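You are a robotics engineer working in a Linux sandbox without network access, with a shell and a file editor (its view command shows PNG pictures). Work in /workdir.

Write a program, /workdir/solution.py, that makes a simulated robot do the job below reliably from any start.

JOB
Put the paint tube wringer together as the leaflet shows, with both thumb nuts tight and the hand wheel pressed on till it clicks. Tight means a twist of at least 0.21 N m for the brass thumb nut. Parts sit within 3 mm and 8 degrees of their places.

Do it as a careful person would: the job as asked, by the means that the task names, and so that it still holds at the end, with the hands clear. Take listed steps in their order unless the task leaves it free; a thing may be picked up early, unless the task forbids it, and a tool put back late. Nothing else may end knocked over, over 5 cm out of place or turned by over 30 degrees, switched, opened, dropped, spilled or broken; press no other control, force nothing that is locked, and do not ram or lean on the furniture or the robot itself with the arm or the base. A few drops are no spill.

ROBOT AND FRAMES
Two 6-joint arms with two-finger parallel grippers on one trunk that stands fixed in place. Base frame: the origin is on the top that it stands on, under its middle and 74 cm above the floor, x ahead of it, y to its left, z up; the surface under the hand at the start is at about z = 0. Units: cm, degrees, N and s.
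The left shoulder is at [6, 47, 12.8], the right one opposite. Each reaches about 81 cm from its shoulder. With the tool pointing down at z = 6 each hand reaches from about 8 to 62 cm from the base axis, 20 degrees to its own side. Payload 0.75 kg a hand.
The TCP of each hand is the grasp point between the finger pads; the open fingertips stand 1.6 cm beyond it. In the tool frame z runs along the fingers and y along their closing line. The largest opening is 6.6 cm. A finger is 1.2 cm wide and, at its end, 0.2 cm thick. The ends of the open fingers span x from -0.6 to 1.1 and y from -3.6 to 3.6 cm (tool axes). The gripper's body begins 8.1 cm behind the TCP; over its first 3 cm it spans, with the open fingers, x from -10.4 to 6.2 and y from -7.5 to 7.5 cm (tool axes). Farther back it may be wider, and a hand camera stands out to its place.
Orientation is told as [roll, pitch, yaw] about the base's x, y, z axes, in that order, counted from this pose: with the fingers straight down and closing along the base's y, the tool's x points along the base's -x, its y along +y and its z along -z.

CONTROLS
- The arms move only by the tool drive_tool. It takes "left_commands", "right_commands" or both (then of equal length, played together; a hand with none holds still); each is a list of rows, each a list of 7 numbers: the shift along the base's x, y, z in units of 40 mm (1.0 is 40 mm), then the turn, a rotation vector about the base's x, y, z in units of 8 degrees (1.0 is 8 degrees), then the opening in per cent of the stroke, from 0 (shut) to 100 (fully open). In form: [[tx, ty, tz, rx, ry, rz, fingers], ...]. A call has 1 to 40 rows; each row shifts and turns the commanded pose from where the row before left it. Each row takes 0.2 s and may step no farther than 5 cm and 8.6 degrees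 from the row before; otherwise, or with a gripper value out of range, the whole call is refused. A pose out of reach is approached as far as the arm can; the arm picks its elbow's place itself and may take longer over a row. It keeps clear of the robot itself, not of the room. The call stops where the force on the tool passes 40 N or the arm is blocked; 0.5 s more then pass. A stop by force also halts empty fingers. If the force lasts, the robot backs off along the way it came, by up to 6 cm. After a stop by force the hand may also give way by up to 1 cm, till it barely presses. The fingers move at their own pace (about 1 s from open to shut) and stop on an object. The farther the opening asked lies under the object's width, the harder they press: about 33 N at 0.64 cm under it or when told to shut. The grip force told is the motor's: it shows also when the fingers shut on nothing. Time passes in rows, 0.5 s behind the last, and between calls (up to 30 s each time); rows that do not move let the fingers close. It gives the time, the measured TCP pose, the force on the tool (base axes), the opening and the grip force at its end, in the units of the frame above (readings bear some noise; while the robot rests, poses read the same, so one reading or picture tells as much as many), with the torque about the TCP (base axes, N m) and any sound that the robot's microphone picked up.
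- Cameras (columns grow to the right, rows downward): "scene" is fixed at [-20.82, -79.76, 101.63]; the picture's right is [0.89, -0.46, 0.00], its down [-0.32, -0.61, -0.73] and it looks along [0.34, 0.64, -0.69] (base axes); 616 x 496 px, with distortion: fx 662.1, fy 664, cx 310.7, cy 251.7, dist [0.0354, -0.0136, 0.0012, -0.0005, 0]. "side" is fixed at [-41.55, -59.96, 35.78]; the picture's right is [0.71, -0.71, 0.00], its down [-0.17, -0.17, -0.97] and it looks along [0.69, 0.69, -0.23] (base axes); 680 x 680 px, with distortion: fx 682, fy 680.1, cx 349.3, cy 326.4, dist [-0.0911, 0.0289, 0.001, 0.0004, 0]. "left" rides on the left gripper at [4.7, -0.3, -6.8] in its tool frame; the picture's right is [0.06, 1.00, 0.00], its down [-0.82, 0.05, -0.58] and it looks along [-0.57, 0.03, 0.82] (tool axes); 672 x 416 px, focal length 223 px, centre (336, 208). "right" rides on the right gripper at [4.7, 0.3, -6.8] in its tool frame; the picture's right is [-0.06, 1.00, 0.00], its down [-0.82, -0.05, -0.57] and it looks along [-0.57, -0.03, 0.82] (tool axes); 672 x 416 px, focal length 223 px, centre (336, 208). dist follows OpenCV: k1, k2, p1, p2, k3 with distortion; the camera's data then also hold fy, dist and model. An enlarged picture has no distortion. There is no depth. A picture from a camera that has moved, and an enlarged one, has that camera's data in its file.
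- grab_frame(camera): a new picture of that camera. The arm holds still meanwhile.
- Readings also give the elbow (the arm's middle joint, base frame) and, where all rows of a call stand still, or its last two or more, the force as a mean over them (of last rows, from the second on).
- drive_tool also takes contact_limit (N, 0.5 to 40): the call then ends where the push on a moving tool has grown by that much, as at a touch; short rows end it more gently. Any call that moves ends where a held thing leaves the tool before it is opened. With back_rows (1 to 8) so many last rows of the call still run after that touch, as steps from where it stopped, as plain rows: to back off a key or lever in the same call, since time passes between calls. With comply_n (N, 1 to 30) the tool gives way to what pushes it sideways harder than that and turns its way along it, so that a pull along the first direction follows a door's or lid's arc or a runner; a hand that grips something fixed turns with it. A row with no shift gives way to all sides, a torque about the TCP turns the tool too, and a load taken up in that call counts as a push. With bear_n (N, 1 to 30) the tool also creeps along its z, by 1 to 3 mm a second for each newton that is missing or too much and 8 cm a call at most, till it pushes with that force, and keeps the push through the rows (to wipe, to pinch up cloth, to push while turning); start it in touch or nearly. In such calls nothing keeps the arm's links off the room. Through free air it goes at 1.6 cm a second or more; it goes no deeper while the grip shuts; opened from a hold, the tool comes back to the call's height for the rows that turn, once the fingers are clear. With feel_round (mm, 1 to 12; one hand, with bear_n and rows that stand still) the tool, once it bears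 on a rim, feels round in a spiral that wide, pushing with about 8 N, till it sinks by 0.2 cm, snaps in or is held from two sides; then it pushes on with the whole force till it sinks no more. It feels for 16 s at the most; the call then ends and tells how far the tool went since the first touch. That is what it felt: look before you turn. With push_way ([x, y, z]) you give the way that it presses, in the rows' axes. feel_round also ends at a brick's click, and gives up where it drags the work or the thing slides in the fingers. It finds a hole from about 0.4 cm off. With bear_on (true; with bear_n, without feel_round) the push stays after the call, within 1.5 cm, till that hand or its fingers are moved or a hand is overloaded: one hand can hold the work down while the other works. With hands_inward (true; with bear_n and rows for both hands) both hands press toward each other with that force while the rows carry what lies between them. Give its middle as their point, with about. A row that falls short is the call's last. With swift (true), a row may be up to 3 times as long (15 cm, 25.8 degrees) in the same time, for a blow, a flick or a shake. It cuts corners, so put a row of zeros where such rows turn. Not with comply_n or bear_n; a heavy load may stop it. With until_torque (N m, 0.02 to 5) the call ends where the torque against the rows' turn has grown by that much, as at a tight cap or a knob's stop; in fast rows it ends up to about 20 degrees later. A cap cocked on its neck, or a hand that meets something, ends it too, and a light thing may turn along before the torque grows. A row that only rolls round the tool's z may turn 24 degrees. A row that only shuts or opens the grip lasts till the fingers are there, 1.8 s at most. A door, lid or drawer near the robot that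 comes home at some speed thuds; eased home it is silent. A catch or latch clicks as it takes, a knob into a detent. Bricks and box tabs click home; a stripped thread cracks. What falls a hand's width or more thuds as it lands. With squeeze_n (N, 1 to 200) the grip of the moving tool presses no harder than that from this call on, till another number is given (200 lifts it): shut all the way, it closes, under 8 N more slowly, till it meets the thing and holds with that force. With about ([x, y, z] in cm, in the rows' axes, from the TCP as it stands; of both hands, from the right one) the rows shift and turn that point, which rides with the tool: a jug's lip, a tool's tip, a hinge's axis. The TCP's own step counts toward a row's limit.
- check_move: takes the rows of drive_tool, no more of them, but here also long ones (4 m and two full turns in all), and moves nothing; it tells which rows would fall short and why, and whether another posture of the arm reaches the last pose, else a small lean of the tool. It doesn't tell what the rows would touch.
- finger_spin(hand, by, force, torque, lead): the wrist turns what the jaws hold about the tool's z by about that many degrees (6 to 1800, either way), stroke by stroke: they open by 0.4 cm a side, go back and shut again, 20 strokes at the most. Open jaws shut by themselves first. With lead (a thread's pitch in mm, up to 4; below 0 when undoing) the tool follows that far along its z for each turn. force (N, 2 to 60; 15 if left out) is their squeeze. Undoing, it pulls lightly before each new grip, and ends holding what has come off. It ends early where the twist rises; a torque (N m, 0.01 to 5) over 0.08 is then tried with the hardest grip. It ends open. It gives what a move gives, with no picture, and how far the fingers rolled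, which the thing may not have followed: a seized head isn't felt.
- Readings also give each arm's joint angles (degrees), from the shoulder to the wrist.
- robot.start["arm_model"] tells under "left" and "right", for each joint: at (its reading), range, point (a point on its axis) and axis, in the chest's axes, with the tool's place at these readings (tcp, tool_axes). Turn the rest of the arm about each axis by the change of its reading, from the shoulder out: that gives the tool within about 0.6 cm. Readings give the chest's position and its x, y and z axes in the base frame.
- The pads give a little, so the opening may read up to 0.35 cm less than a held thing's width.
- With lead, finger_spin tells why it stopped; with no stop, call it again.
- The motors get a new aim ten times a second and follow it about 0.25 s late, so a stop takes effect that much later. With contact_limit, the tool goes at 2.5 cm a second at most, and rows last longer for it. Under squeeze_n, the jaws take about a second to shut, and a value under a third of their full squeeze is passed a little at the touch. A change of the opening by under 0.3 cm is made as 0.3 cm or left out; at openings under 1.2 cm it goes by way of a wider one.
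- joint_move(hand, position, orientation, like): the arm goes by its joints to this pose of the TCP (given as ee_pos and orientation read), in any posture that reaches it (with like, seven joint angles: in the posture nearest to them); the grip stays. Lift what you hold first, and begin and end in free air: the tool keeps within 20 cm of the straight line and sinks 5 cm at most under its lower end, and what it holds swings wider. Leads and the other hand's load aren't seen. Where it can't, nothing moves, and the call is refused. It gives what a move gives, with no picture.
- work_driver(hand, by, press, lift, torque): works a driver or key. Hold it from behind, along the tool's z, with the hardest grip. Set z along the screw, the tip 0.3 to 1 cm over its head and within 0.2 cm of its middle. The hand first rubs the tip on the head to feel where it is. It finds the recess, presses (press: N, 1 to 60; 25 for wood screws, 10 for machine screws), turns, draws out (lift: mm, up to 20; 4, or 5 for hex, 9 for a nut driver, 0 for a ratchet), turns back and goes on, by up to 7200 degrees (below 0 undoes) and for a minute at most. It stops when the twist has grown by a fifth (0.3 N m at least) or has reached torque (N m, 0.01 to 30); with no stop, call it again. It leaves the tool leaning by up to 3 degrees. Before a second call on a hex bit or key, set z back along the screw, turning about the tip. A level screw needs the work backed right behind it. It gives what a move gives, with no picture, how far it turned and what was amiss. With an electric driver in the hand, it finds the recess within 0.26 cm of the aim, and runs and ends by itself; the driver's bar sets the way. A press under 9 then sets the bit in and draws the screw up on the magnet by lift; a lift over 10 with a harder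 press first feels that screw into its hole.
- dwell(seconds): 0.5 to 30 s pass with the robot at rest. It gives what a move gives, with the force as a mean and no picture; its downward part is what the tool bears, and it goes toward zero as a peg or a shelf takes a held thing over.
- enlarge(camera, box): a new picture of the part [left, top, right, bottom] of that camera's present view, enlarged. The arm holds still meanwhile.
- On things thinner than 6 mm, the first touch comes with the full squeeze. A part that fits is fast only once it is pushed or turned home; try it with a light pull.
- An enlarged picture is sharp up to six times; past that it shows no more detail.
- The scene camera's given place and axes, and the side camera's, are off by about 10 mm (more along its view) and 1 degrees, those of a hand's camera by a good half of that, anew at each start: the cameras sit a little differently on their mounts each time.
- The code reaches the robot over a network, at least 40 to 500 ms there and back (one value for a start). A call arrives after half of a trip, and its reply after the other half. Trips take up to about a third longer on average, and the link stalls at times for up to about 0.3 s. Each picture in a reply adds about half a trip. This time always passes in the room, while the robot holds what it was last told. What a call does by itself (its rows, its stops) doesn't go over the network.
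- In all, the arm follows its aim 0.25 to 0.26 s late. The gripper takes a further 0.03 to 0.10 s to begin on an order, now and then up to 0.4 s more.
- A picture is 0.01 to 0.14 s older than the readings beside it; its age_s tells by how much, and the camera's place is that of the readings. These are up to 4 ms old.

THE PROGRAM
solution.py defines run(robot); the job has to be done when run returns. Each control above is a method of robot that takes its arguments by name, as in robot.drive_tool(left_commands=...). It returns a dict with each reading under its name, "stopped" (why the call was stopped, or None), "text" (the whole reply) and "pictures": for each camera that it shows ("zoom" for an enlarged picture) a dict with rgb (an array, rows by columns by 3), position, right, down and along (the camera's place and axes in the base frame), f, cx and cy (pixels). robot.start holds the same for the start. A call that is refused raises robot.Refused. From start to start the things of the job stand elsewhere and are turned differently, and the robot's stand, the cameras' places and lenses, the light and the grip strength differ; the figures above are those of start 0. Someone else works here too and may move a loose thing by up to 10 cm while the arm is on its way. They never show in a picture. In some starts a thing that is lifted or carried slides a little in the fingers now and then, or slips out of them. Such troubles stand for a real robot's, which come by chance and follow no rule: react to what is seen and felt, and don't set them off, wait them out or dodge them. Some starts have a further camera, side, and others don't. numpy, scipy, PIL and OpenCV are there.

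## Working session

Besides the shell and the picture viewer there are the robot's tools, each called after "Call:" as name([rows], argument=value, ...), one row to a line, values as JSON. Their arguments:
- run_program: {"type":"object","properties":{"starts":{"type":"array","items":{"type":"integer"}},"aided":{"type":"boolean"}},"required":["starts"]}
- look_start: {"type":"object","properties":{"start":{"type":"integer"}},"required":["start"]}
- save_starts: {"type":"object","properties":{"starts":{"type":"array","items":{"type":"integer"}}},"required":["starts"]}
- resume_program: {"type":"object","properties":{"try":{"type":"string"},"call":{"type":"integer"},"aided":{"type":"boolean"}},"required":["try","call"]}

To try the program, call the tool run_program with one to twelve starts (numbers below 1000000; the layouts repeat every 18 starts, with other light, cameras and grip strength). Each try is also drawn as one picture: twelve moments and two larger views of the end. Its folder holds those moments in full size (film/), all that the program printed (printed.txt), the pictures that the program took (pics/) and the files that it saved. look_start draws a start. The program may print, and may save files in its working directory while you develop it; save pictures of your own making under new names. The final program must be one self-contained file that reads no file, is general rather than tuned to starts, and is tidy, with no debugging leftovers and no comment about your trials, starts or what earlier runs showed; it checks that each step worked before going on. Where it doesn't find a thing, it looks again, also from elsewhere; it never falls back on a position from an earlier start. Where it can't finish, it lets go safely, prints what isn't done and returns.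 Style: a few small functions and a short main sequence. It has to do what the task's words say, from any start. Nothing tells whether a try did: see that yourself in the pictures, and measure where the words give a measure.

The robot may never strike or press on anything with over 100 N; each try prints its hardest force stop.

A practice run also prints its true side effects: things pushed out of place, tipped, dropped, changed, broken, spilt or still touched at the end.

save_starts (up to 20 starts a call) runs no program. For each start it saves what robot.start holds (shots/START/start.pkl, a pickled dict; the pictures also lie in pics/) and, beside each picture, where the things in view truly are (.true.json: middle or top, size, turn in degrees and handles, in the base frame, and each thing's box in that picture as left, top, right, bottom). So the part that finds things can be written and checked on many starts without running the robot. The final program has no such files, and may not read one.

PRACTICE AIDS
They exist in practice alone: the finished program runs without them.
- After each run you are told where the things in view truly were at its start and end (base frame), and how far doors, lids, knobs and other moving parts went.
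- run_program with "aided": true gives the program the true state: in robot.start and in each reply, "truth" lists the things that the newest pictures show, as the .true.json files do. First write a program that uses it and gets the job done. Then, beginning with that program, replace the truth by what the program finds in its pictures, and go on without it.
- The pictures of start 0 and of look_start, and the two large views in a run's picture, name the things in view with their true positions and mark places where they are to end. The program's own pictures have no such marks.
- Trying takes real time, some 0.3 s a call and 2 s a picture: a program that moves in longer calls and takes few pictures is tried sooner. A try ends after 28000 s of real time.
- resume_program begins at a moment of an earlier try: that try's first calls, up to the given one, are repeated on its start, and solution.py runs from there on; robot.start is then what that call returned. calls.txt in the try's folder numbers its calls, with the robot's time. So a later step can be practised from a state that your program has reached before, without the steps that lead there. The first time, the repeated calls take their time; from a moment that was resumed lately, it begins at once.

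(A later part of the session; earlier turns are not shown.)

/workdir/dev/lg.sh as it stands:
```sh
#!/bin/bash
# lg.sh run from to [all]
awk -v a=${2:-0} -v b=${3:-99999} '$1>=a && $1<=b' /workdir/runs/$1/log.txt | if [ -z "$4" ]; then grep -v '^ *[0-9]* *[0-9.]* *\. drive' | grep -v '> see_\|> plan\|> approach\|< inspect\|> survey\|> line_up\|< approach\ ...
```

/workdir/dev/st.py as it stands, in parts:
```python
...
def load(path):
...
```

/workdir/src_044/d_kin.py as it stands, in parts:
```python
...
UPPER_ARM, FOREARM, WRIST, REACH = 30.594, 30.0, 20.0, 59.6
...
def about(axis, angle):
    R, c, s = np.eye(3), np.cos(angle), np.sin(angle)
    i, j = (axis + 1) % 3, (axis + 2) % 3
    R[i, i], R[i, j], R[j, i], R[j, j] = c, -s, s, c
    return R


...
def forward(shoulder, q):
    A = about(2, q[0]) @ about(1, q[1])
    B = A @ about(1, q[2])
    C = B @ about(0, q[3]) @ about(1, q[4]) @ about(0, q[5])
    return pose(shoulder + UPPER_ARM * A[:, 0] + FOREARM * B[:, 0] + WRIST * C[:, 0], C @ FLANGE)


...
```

```bash
cd /workdir/dev; cat ../runs/044_start65/printed.txt | head -30; ./lg.sh 044_start65 150 215 | grep -v '> inspect\|> way_to' | cut -c1-190 | head -50
```

```text
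OK   steel roller from [31. 21.] calls 69 81 [([13.7, 4.2, 5.0], 90)]
OK   steel roller from [20.  6.] calls 87 98 [([13.3, 3.2, 4.3], 91)]
OK   bridge plate from [35. 19.] calls 122 133 [([36.9, 21.4, 6.2], 3)]
   169 bridge plate the fingers did not close on it
OK   bridge plate from [35. 18.] calls 140 182 [([38.7, 22.3, 4.9], 0)]
   aside it left the fingers
OK   thumb nut from [25.  9.] calls 215 227 [([11.8, 0.0, 4.7], 0), ([23.1, 6.5, 2.7], 0)]
   293 thumb nut it is not to be seen
 151 526.5 see PLATE 0.47 [ 28.18 -23.3 3.17] rot [ 83.5 83.6 -60.8] true [37.1, 20.3, 1.0] yaw -37.0 tilt 0 #53 up [-0.94 -0.02 -0.33] no [0.21 0.18 0.17 0.24 0.36 0.34 0.44 0.47 0.25 0.23 
 154 553.1 see PLATE 0.83 [36.64 20.2 0.84] rot [ 0.2 -0.4 52.2] true [37.1, 20.3, 1.0] yaw -37.0 tilt 0 #54 up [0.01 0. 1. ] OK [0.83 0.11 0.44]
 154 553.1 < survey None cpu 49.9
 154 553.1 > rake bridge plate
 154 553.1 < way_to_rake (left,[35.5 18.22 2.51],[2.75 4.76 0. ]) cpu 2.0
 156 578.3 see PLATE 0.88 [36.71 20.07 1.06] rot [ 0.2 0.5 52.4] true [37.1, 20.3, 1.0] yaw -37.0 tilt 0 #55 up [-0.01 0.01 1. ] OK [0.88 0.15 0.49 0.88]
 156 578.3 < way_to_rake (left,[35.57 18.1 2.51],[2.75 4.76 0. ]) cpu 2.4
 158 584.7 see PLATE 0.90 [36.75 20.02 1.05] rot [ 0.4 0.9 52.3] true [37.1, 20.3, 1.0] yaw -37.0 tilt 0 #56 up [-0.01 0.01 1. ] OK [0.9 0.13 0.42 0.9 ]
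 160 591.1 bear 2 35.249508863789984 18.148254586561276 2.398420966574186 -> 35.20796638627915 18.118588331682183 2.3184924734979155 F [0.44, 0.55, 6.21] 
 163 601.9 see PLATE 0.88 [38.4 22.63 1.06] rot [ 0.5 -0.5 76.5] true [38.7, 22.9, 1.0] yaw -13.0 tilt 0 #57 up [0.01 0. 1. ] OK [0.88 0.16 0.29 0.24]
 163 601.9 < rake None cpu 11.8
 163 601.9 < plan (left,grip(w4.6 z[ 0. 0. -1.] p[0. 0. 1.5] True),[38.4 22.63 1.06],None) cpu 0.2
 165 611.0 see PLATE 0.85 [38.39 22.65 1.08] rot [-0.2 0.5 76.4] true [38.7, 22.9, 1.0] yaw -13.0 tilt 0 #58 up [-0.01 0. 1. ] OK [0.85 0.16 0.43 0.85]
 165 611.0 > grasp left bridge plate grip(w4.6 z[ 0. 0. -1.] p[0. 0. 1.5] True) [38.39 22.65 1.08]
 167 615.2 see PLATE 0.84 [38.4 22.66 1.1 ] rot [-0.6 0.8 76.4] true [38.7, 22.9, 1.0] yaw -13.0 tilt 0 #59
 169 618.8 ! grasp the fingers did not close on it
 169 618.8 ! fetch the fingers did not close on it
 173 625.0 CHECKPOINT get bridge plate real 1759 cpu 302
 173 625.0 > fetch bridge plate
 173 625.0 < plan (left,grip(w4.6 z[ 0. 0. -1.] p[0. 0. 1.5] True),[38.4 22.66 1.1 ],None) cpu 0.2
 175 628.9 see PLATE 0.79 [38.34 21.88 1.06] rot [-0.3 0.1 75.7] true [38.7, 22.2, 1.0] yaw -14.0 tilt 0 #60 up [-0. -0. 1.] OK [0.79 0.26 0.33 0.79]
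 175 628.9 > grasp left bridge plate grip(w4.6 z[ 0. 0. -1.] p[0. 0. 1.5] True) [38.34 21.88 1.06]
 177 633.8 see PLATE 0.81 [38.33 21.93 1.1 ] rot [-0.6 0.7 75.6] true [38.7, 22.2, 1.0] yaw -14.0 tilt 0 #61
 178 635.6 nudge [ 0.05 -0.25 0. ] -> [-0.05 -0.01 0. ] 1 calls
 182 640.0 see PLATE 0.79 [38.32 22.01 4.93] rot [ 0.1 -0.2 75.6] true [38.7, 22.3, 4.9] yaw -14.0 tilt 0 #62
 182 640.0 < see_held 0.08 cpu 0.2
 182 640.0 > put_aside left
 183 644.9 bear 5 [ 7.84 13.19 -5.97] [ 0.1 -0.2 75.9] -> [ 8.09 13. -0.66] [ 0.1 -0.3 76.2] F [-0.24, 0.2, -7.66] 
 184 648.7 ! put_aside it left the fingers
 184 648.7 CHECKPOINT get thumb nut real 1807 cpu 306
 184 648.7 > fetch thumb nut
 184 648.7 < plan (right,grip(w2.77 z[ 0. 0. -1.] p[0. 0. 1.25] True),[ 34.2 -14.29 1.31],[12. -6. 0.7]) cpu 2.8
 187 661.6 see NUT 0.80 [ 34.24 -13.88 1.35] rot [-0.4 0.7 0.3] true [34.7, -13.9, 1.3] yaw 66.0 tilt 0 #63 up [-0.01 -0.01 1. ] OK [0.8 0.24 0.4 0.8 ]
 187 661.6 > grasp right thumb nut grip(w2.77 z[ 0. 0. -1.] p[0. 0. 1.25] True) [ 34.24 -13.88 1.35]
 189 665.1 see NUT 0.79 [ 34.23 -13.82 1.38] rot [ 0.4 0.4 135.9] true [34.7, -13.9, 1.3] yaw 66.0 tilt 0 #64
 190 667.0 nudge [-0.08 0.29 -0. ] -> [-0.07 0. 0. ] 1 calls
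 194 671.1 see NUT 0.74 [ 34.29 -13.6 5.38] rot [ 0. 0.8 135.4] true [34.8, -13.6, 5.3] yaw 65.0 tilt 0 #65
 194 671.1 < see_held 0.04 cpu 0.3
 194 671.1 > set_down right [12. -6. 0.7]
 196 676.9 see NUT 0.70 [12.15 -6.03 3.93] rot [ -2.2 -0. 120.2] true [12.6, -5.6, 3.7] yaw 49.0 tilt 2 #66
 196 676.9 < see_held 0.01 cpu 0.2
 200 682.1 see NUT 0.73 [12.19 -6.18 0.77] rot [-0.3 -0. 0.8] true [12.7, -5.7, 0.7] yaw 49.0 tilt 0 #67 up [ 0. -0. 1.] OK [0.73 0.27 0.39 0.73 0.72 0.72 0.71 0.73]
 200 682.1 < set_down None cpu 4.0
 200 682.1 < plan (left,grip(w2.77 z[ 0. 0. -1.] p[0. 0. 1.25] True),[12.19 -6.18 0.77],None) cpu 1.6
 203 699.8 see NUT 0.66 [12. -5.61 0.64] rot [0.6 0.4 0.1] true [12.7, -5.7, 0.7] yaw 49.0 tilt 0 #68 up [-0.01 0.01 1. ] OK [0.66 0.2 0.35 0.66 0.66 0.67 0.67 0.66]
 203 699.8 > grasp left thumb nut grip(w2.77 z[ 0. 0. -1.] p[0. 0. 1.25] True) [12. -5.61 0.64]
 205 705.2 see NUT 0.69 [12.03 -5.6 0.65] rot [ 0.6 0.2 15.5] true [12.7, -5.7, 0.7] yaw 49.0 tilt 0 #69
 209 710.1 see NUT 0.60 [12.04 -5.83 4.36] rot [ 0.9 -0.2 16.2] true [12.7, -6.0, 4.4] yaw 49.0 tilt 0 #70
 209 710.1 < see_held 0.04 cpu 0.3
 215 720.6 DROPPED thumb nut [25.31 9.19 19. ]
```

```bash
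cd /workdir/dev; ./lg.sh 044_start66 265 282 all | cut -c1-200; ./lg.sh 044_start66 328 356 all| cut -c1-200; ls ../runs/044_start66 ../runs/044_start66/film
```

```text
 265 836.4 . drive_ r 3 [ 25.9 -32.35 31.53] w 6.6 F [ 0. 0.5 -0.3] tq [0.0, -0.02, -0.03] 
 265 836.4 CHECKPOINT get red pressure block real 2145 cpu 355
 265 836.4 > fetch red pressure block
 265 836.4 > approach red pressure block
 265 836.4 > survey (red pressure block)
 265 836.4 > plan red pressure block
 265 836.4 < plan (left,grip(w1.75 z[ 0.5 0. -0.87] p[-0.6 0. 1.04] True),[ 6.95 -17.49 0.85],None) cpu 0.3
 266 842.6 . drive_ l 26 [ 8. -13.68 8.29] w 2.71 F [ 4. -7.9 8.3] tq [0.25, 0.2, 0.09] the left forearm leant on something, up to 21 N
 266 842.6 > inspect left red pressure block [ 6.95 -17.49 0.85]
 267 842.6 < inspect True cpu 2.4
 267 842.6 see BLOCK 0.80 [ 6.62 -17.51 0.82] rot [ 0.3 1.2 133.5] true [7.2, -17.8, 0.7] yaw 45.0 tilt 0 #81 up [-0. 0.02 1. ] OK [0.8 0.33 0.53 0.8 ]
 267 842.6 < approach (left,grip(w1.75 z[ 0.5 0. -0.87] p[-0.6 0. 1.04] True),[ 6.62 -17.51 0.82],None) cpu 2.7
 267 842.6 > grasp left red pressure block grip(w1.75 z[ 0.5 0. -0.87] p[-0.6 0. 1.04] True) [ 6.62 -17.51 0.82]
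 268 846.2 . drive_ l 5 [ 8.03 -13.65 8.18] w 2.71 F [ 4.4 -3.9 7.7] tq [0.24, 0.23, 0.09] the left forearm leant on something, up to 16 N
 269 846.2 see BLOCK 0.80 [ 6.62 -17.51 0.83] rot [ -0.6 0.1 -46.3] true [7.2, -17.8, 0.7] yaw 45.0 tilt 0 #82
 270 847.7 . drive_ l 3 [ 8.04 -13.64 8.14] w 2.71 F [ 3.5 -2.8 7.1] tq [0.22, 0.2, 0.1] the left forearm leant on something, up to 16 N
 271 848.7 . drive_ l 3 [ 8.05 -13.6 8.14] w 2.71 F [ 4.6 -2.4 6.8] tq [0.23, 0.17, 0.11] the left forearm leant on something, up to 16 N
 272 849.6 . drive_ l 3 [ 8.05 -13.59 8.12] w 2.71 F [ 3.8 -1.9 6.6] tq [0.2, 0.22, 0.07] the left forearm leant on something, up to 16 N
 273 850.5 . drive_ l 3 [ 8.06 -13.59 8.1 ] w 2.71 F [ 4.8 -1.8 6.5] tq [0.19, 0.2, 0.06] the left forearm leant on something, up to 16 N
 274 851.4 . drive_ l 3 [ 8.06 -13.58 8.09] w 2.71 F [ 5. -1.9 6.7] tq [0.16, 0.2, 0.06] the left forearm leant on something, up to 16 N
 275 852.4 . drive_ l 3 [ 8.07 -13.6 8.05] w 2.71 F [ 4.6 -0.2 7. ] tq [0.19, 0.2, 0.08] the left forearm leant on something, up to 16 N
 276 853.3 . drive_ l 3 [ 8.08 -13.59 8.04] w 2.71 F [ 4.3 -0.5 6.9] tq [0.18, 0.19, 0.08] the left forearm leant on something, up to 16 N
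 277 854.2 . drive_ l 3 [ 8.08 -13.59 8.03] w 2.71 F [ 4.5 -0.1 6.7] tq [0.11, 0.24, 0.07] the left forearm leant on something, up to 16 N
 278 855.2 . drive_ l 3 [ 8.08 -13.59 8.01] w 2.71 F [ 5.9 -1.2 6.5] tq [0.15, 0.21, 0.06] the left forearm leant on something, up to 16 N
 279 856.1 . drive_ l 3 [ 8.09 -13.58 8. ] w 2.71 F [ 5. -0.7 5.7] tq [0.1, 0.22, 0.07] the left forearm leant on something, up to 16 N
 279 856.1 nudge [-2.5 0.17 -1.04] -> [-2.51 0.04 -0.99] 10 calls
 280 857.0 . drive_ l 8 [ 8.09 -13.58 7.98] w 2.71 F [5.4 0.4 5.5] tq [0.12, 0.21, 0.06] the left forearm leant on something, up to 16 N
 281 858.4 . drive_ l 1 {'squeeze_n': 200} [ 8.09 -13.58 7.97] w 0.0 F [5.3 0.7 6.8] tq [0.12, 0.27, 0.06] the left forearm leant on something, up to 16 N
 281 858.4 ! grasp the fingers did not close on it
 281 858.4 ! fetch the fingers did not close on it
 282 859.5 . drive_ l 1 {'squeeze_n': 200} [ 8.1 -13.57 7.96] w 0.6 F [4.4 2.8 5.5] tq [-0.08, 0.28, 0.01] the left forearm leant on something, up to 16 N
 328 962.0 . drive_ r 5 [11.84 -2.99 1.54] w 2.66 F [1.4 3.6 3.5] tq [-0.23, 0.09, -0.01] 
 329 963.1 . drive_ r 1 {'squeeze_n': 200} [11.84 -3.02 1.49] w 3.65 F [0.8 2.8 2.8] tq [-0.24, 0.11, -0.02] 
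 330 965.0 . drive_ r 6 [13.36 0.26 7.05] w 3.65 F [ -4.7 -18.4 -0.9] tq [0.25, -0.1, 0.05] 
 330 965.0 > inspect right thumb nut [11.95 -4.02 0.81]
 331 965.0 < inspect True cpu 1.5
 331 965.0 see NUT 0.75 [11.97 -4.09 0.67] rot [ -0.6 -0.6 149.3] true [12.0, -4.2, 0.7] yaw -39.0 tilt 0 #94 up [-0.01 -0.01 1. ] OK [0.75 0.29 0.4 0.75]
 331 965.0 > approach thumb nut
 331 965.0 > survey (thumb nut)
 331 965.0 > plan thumb nut
 331 965.0 < plan (left,grip(w2.77 z[ 0. 0. -1.] p[0. 0. 1.25] True),[11.97 -4.09 0.71],None) cpu 1.5
 332 970.1 . drive_ r 22 [12.89 -1.16 16.93] w 3.65 F [ 2.1 12. -0.3] tq [0.11, -0.09, 0.0] 
 333 973.1 . drive_ l 23 [20.03 18.08 26.56] w 3.77 F [-0.7 0.5 -0.7] tq [0.02, 0.06, -0.02] stopped in row 10 (right hand): the arm was blocked (forearm on the other arm); the commanded pose is now t
 333 973.1 ! approach the arm was stopped: stopped in row 10 (right hand): the arm was blocked (forearm on the other arm); the commanded pose is now the measured one
 333 973.1 ! fetch the arm was stopped: stopped in row 10 (right hand): the arm was blocked (forearm on the other arm); the commanded pose is now the measured one
 334 974.3 . drive_ l 1 {'squeeze_n': 200} [19.94 18.04 26.57] w 4.27 F [-1.6 4.4 -4.3] tq [-0.2, -0.04, -0.02] stops so far: 1
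 335 975.6 . drive_ l 3 [19.94 18.03 26.59] w 4.27 F [-0.8 2.9 -2.8] tq [-0.15, -0.03, -0.01] stops so far: 1
 336 976.7 . drive_ r 1 {'squeeze_n': 200} [13.05 -1.29 17.56] w 4.15 F [ -3.9 -19.2 -5.3] tq [0.25, -0.06, -0.06] stops so far: 1
 337 978.0 . drive_ r 3 [12.99 -1.07 18. ] w 4.15 F [ 1. 2.9 -1.4] tq [0.43, -0.15, -0.04] stops so far: 1
 337 978.0 CHECKPOINT get thumb nut real 2424 cpu 393
 337 978.0 > fetch thumb nut
 337 978.0 > approach thumb nut
 337 978.0 > survey (thumb nut)
 337 978.0 > plan thumb nut
 337 978.0 < plan (left,grip(w2.77 z[ 0. 0. -1.] p[0. 0. 1.25] True),[11.97 -4.09 0.71],None) cpu 1.7
 338 980.7 . drive_ r 19 [13. -1.13 17.93] w 6.55 F [ 1.8 12.5 4.9] tq [-0.18, 0.05, 0.03] stops so far: 1
 339 982.6 . drive_ l 18 [19.74 15.31 25.79] w 3.77 F [ 5.4 18.9 -2. ] tq [-1.09, 1.05, 0.65] the right forearm leant on something, up to 15 N | stops so far: 1
 339 982.6 > inspect left thumb nut [11.97 -4.09 0.67]
 340 982.6 < inspect True cpu 1.4
 340 982.6 see NUT 0.79 [11.95 -4. 0.87] rot [ 0.4 0. 148.2] true [12.0, -4.2, 0.7] yaw -39.0 tilt 0 #95 up [0.01 0. 1. ] OK [0.79 0.31 0.42 0.79]
 340 982.6 < approach (left,grip(w2.77 z[ 0. 0. -1.] p[0. 0. 1.25] True),[11.95 -4. 0.87],None) cpu 3.2
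 340 982.6 > grasp left thumb nut grip(w2.77 z[ 0. 0. -1.] p[0. 0. 1.25] True) [11.95 -4. 0.87]
 341 985.3 . drive_ l 17 [19.74 15.21 25.79] w 3.77 F [ 4.2 13.9 -2. ] tq [-0.8, 0.89, 0.54] the right forearm leant on something, up to 12 N | stops so far: 1
 342 985.3 see NUT 0.79 [11.95 -4. 0.9 ] rot [ 0.2 0.4 29.3] true [12.0, -4.2, 0.7] yaw -39.0 tilt 0 #96
 343 986.8 . drive_ l 10 [19.74 15.18 25.81] w 3.77 F [ 5.4 14.4 -2.2] tq [-0.85, 0.88, 0.54] the right forearm leant on something, up to 9 N | stops so far: 1
 344 987.7 . drive_ l 10 [19.74 15.16 25.81] w 3.77 F [ 4.9 13.8 -1. ] tq [-0.83, 0.89, 0.56] the right forearm leant on something, up to 9 N | stops so far: 1
 345 988.7 . drive_ l 10 [19.74 15.15 25.83] w 3.77 F [ 5.2 13.2 -1.1] tq [-0.93, 0.87, 0.58] the right forearm leant on something, up to 10 N | stops so far: 1
 346 989.6 . drive_ l 10 [19.74 15.14 25.84] w 3.77 F [ 5.6 13.1 0.1] tq [-0.87, 0.9, 0.59] the right forearm leant on something, up to 10 N | stops so far: 1
 347 990.5 . drive_ l 10 [19.74 15.12 25.84] w 3.77 F [ 5. 12.9 0. ] tq [-0.93, 0.87, 0.54] the right forearm leant on something, up to 10 N | stops so far: 1
 348 991.4 . drive_ l 10 [19.74 15.11 25.85] w 3.77 F [ 6. 12.4 -0.4] tq [-0.95, 0.8, 0.57] the right forearm leant on something, up to 10 N | stops so far: 1
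 349 992.4 . drive_ l 10 [19.74 15.1 25.85] w 3.77 F [ 5.4 12.6 1.3] tq [-0.98, 0.85, 0.52] the right forearm leant on something, up to 10 N | stops so far: 1
 350 993.3 . drive_ l 10 [19.73 15.07 25.83] w 3.77 F [ 6.9 11.5 0.7] tq [-0.96, 0.83, 0.54] the right forearm leant on something, up to 10 N | stops so far: 1
 351 994.2 . drive_ l 10 [19.72 15.06 25.84] w 3.77 F [ 5.9 12. 1. ] tq [-0.98, 0.84, 0.51] the right forearm leant on something, up to 10 N | stops so far: 1
 352 995.1 . drive_ l 10 [19.72 15.05 25.84] w 3.77 F [ 4.9 11. 1.7] tq [-0.94, 0.85, 0.56] the right forearm leant on something, up to 10 N | stops so far: 1
 352 995.1 nudge [ -8.32 -18.47 0.02] -> [ -8.29 -18.3 0.02] 10 calls
 353 996.1 . drive_ l 28 [19.72 15.04 25.84] w 3.77 F [ 6. 10.5 0.8] tq [-0.98, 0.83, 0.54] the right forearm leant on something, up to 10 N | stops so far: 1
 354 997.4 . drive_ l 1 {'squeeze_n': 200} [19.71 15.02 25.86] w 0.0 F [ 4.5 13.9 -1.4] tq [-1.13, 0.64, 0.55] the right forearm leant on something, up to 10 N | stops so far: 1
 354 997.4 ! grasp the fingers did not close on it
 354 997.4 ! fetch the fingers did not close on it
 355 998.5 . drive_ l 1 {'squeeze_n': 200} [19.75 14.98 25.86] w 0.6 F [7.1 6.3 5.4] tq [-0.8, 0.83, 0.55] the right forearm leant on something, up to 10 N | stops so far: 1
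 356 999.9 . drive_ l 3 [19.52 14.57 25.92] w 0.6 F [ 0.5 2.2 -3.2] tq [0.23, 0.36, 0.04] the right forearm leant on something, up to 10 N | stops so far: 1
../runs/044_start66:
calls.txt
ck_114.pkl
ck_128.pkl
ck_145.pkl
ck_188.pkl
ck_203.pkl
ck_220.pkl
ck_265.pkl
ck_285.pkl
ck_305.pkl
ck_337.pkl
ck_358.pkl
ck_375.pkl
ck_54.pkl
ck_68.pkl
ck_91.pkl
data.pkl
film
film.png
log.txt
ov
pics
printed.txt
solution.py

../runs/044_start66/film:
00_0s.png
01_41s.png
02_80s.png
03_135s.png
04_199s.png
05_291s.png
06_363s.png
07_530s.png
08_750s.png
09_924s.png
10_1086s.png
11_1246s.png
```

View /workdir/runs/044_start66/pics/000_scene.png

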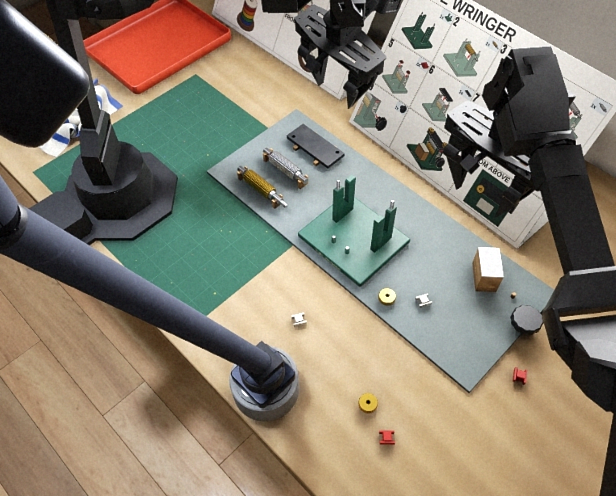

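```bash
cd /workdir/runs; grep -l 'leant\|blocked' */log.txt; grep -h -o '[a-z ]*leant on[a-z ]*\|fell short[^|]*\|falls short[^|]*' 03[79]*/log.txt 04*/log.txt | sort | uniq -c; for r in 037* 04[04]*; do cut -d']' -f4- $r/log.txt | grep -v '^ *$' ; done | grep -o '[a-z][a-z ]\{25,\}' | sort | uniq -c | sort -rn | head -20
cd ../dev; cat > a4.py <<'E'
from st import *
D,_=pickle.load(open('/workdir/runs/044_start66/data.pkl','rb'))
b=load('044_start66/ck_305.pkl')
for d in D:
    if d['call'] in (266,281,330,332,338):
        h=b.hands[d['hand']]; q=d['q']
        def links(q):
            A=about(2,q[0])@about(1,q[1]); e=h.shoulder+UPPER_ARM*A[:,0]; w=e+FOREARM*(A@about(1,q[2]))[:,0]; return e,w
        e,w=links(q+h.offsets); t=np.linspace(0,1,200)[:,None]; P=e+t*(w-e); k=np.hypot(P[:,0],P[:,1]).argmin()
        print(d['call'],h.name,'q',np.degrees(q),'off',np.degrees(h.offsets),'e',e,'w',w,'near',P[k],np.hypot(*P[k,:2]))
        if d['call']>=332:
            for a in d['aims'][:22]: print('    ',np.degrees(a),forward(h.shoulder,a)[:3,3],round(np.linalg.norm(links(a)[1]-h.shoulder),2))
E
python3 a4.py
```

```text
019_start2/log.txt
044_start66/log.txt
     32   the left forearm leant on something
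     16   the right forearm leant on something
      1  the commanded pose is now the measured one the right forearm leant on something
     81 approach  red pressure block
     65 approach  white spacer block
     46 the torque grew by the amount asked
     42 the commanded pose is now the measured one
     38 frame the frame does not show where it stood
     38 check the frame does not show where it stood
     36 holding white spacer block
     36 holding red pressure block
     32 the left forearm leant on something
     29 recover the frame does not show where it stood
     28 the commanded pose is now the measured one stopped in row 
     16 the right forearm leant on something
     14 the held thing left the tool
     14 plan no hand can take it as it lies
     14 fetch no hand can take it as it lies
     14 approach no hand can take it as it lies
     13 get white spacer block real 
     11 get red pressure block real 
      9 the commanded pose is now the measured one the left tool went since the first touch
      9 recover  white spacer block
266 left q [-93.94 -35.88  44.23  19.9   64.87 -60.68] off [-2.85  0.69 -0.67  5.73 -1.72  0.19] e [ 3.04 22.17 30.43] w [-0.47 -7.3  26.05] near [ 0.4  -0.04 27.13] 0.4006264246655471
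330 right q [ 78.56 -28.43  33.39   6.68 111.86  14.3 ] off [-1.69  0.18 -0.5   2.41  2.59  3.68] e [ 12.12 -20.76  27.28] w [18.91  8.37 24.86] near [16.08 -3.78 25.87] 16.515887383847435
332 right q [ 78.59 -34.05  24.69   8.13 124.91  17.15] off [-1.69  0.18 -0.5   2.41  2.59  3.68] e [ 11.76 -22.26  29.85] w [18.46  6.54 34.9 ] near [16.07 -3.73 33.1 ] 16.496662462725634
     [ 78.33 -31.87  31.78   7.28 115.5   15.17] [13.35 -0.12 11.08] 58.28
     [ 78.31 -33.63  29.64   7.7  119.35  15.94] [13.2  -0.67 13.92] 58.58
     [ 78.38 -34.7   26.16   8.19 123.82  16.87] [13.   -1.22 16.75] 59.02
     [ 78.48 -34.89  23.76   8.5  126.37  17.43] [12.85 -1.48 18.17] 59.3
     [ 78.57 -34.63  21.72   8.75 128.32  17.88] [12.73 -1.64 19.  ] 59.51
     [ 78.62 -34.23  20.73   8.87 129.22  18.1 ] [12.68 -1.68 19.17] 59.61
     [ 76.01 -46.22  39.47   7.32 119.68  11.07] [14.28 -4.59 20.14] 57.04
     [ 73.5  -54.62  50.58   6.62 114.21   5.13] [15.55 -7.34 21.2 ] 54.79
     [ 70.81 -61.8   58.95   5.92 110.3   -0.7 ] [ 16.8  -10.08  22.28] 52.75
     [ 67.91 -68.25  65.57   5.12 107.44  -6.6 ] [ 18.04 -12.81  23.35] 50.94
     [ 64.76 -74.12  70.85   4.21 105.41 -12.66] [ 19.26 -15.54  24.44] 49.38
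     [ 61.33 -79.5   75.03   3.18 104.02 -18.98] [ 20.48 -18.26  25.53] 48.06
     [ 57.57 -84.4   78.25   2.05 103.16 -25.64] [ 21.7  -20.99  26.63] 47.01
     [ 53.43 -88.81  80.61   0.86 102.69 -32.73] [ 22.9  -23.72  27.73] 46.21
     [ 48.87 -92.69  82.19  -0.36 102.48 -40.29] [ 24.1  -26.46  28.84] 45.67
     [ 43.85 -96.    83.06  -1.54 102.39 -48.39] [ 25.28 -29.2   29.96] 45.36
     [ 41.17 -97.44  83.24  -2.1  102.35 -52.63] [ 25.87 -30.58  30.52] 45.3
     [ 39.22 -98.35  83.28  -2.47 102.31 -55.68] [ 26.28 -31.54  30.91] 45.29
     [ 38.37 -98.72  83.25  -2.62 102.29 -57.01] [ 26.45 -31.95  31.09] 45.3
     [ 38.37 -98.72  83.25  -2.62 102.29 -57.01] [ 26.45 -31.95  31.09] 45.3
     [ 38.37 -98.72  83.25  -2.62 102.29 -57.01] [ 26.45 -31.95  31.09] 45.3
     [ 38.37 -98.72  83.25  -2.62 102.29 -57.01] [ 26.45 -31.95  31.09] 45.3
338 right q [ 78.38 -34.59  23.41   8.41 125.52  17.78] off [-1.69  0.18 -0.5   2.41  2.59  3.68] e [ 11.81 -22.44  30.09] w [18.57  6.17 36.07] near [16.19 -3.89 33.96] 16.653537058545485
     [ 78.41 -33.11  21.57   8.81 126.63  17.77] [12.93 -0.95 17.58] 59.52
     [ 78.41 -32.97  20.99   8.88 127.07  17.88] [12.93 -0.96 17.75] 59.58
     [ 78.41 -32.9   20.73   8.91 127.26  17.93] [12.92 -0.96 17.82] 59.61
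     [ 75.9  -46.59  39.52   7.36 117.87  10.95] [14.45 -4.09 20.17] 57.03
     [ 73.44 -54.96  50.65   6.64 112.55   5.06] [15.7  -6.89 21.23] 54.77
     [ 70.8  -62.11  59.04   5.91 108.8   -0.73] [16.93 -9.68 22.3 ] 52.73
     [ 67.95 -68.52  65.66   5.1  106.12  -6.59] [ 18.15 -12.46  23.38] 50.92
     [ 64.84 -74.36  70.94   4.18 104.26 -12.61] [ 19.36 -15.24  24.46] 49.35
     [ 61.43 -79.71  75.12   3.15 103.05 -18.9 ] [ 20.56 -18.01  25.55] 48.03
     [ 57.68 -84.57  78.34   2.03 102.37 -25.54] [ 21.76 -20.79  26.64] 46.98
     [ 53.54 -88.94  80.69   0.84 102.09 -32.62] [ 22.95 -23.57  27.74] 46.18
     [ 48.97 -92.78  82.26  -0.37 102.07 -40.2 ] [ 24.13 -26.36  28.85] 45.64
     [ 43.91 -96.06  83.1   -1.54 102.62 -48.33] [ 25.18 -29.26  29.96] 45.35
     [ 41.2  -97.47  83.27  -2.1  102.87 -52.6 ] [ 25.71 -30.69  30.51] 45.29
     [ 39.23 -98.36  83.29  -2.47 102.9  -55.67] [ 26.11 -31.67  30.9 ] 45.28
     [ 38.37 -98.72  83.22  -2.62 102.91 -57.01] [ 26.29 -32.08  31.1 ] 45.31
     [ 38.37 -98.72  83.22  -2.62 102.91 -57.01] [ 26.29 -32.08  31.1 ] 45.31
     [ 38.37 -98.72  83.22  -2.62 102.91 -57.01] [ 26.29 -32.08  31.1 ] 45.31
     [ 38.37 -98.72  83.22  -2.62 102.91 -57.01] [ 26.29 -32.08  31.1 ] 45.31
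```

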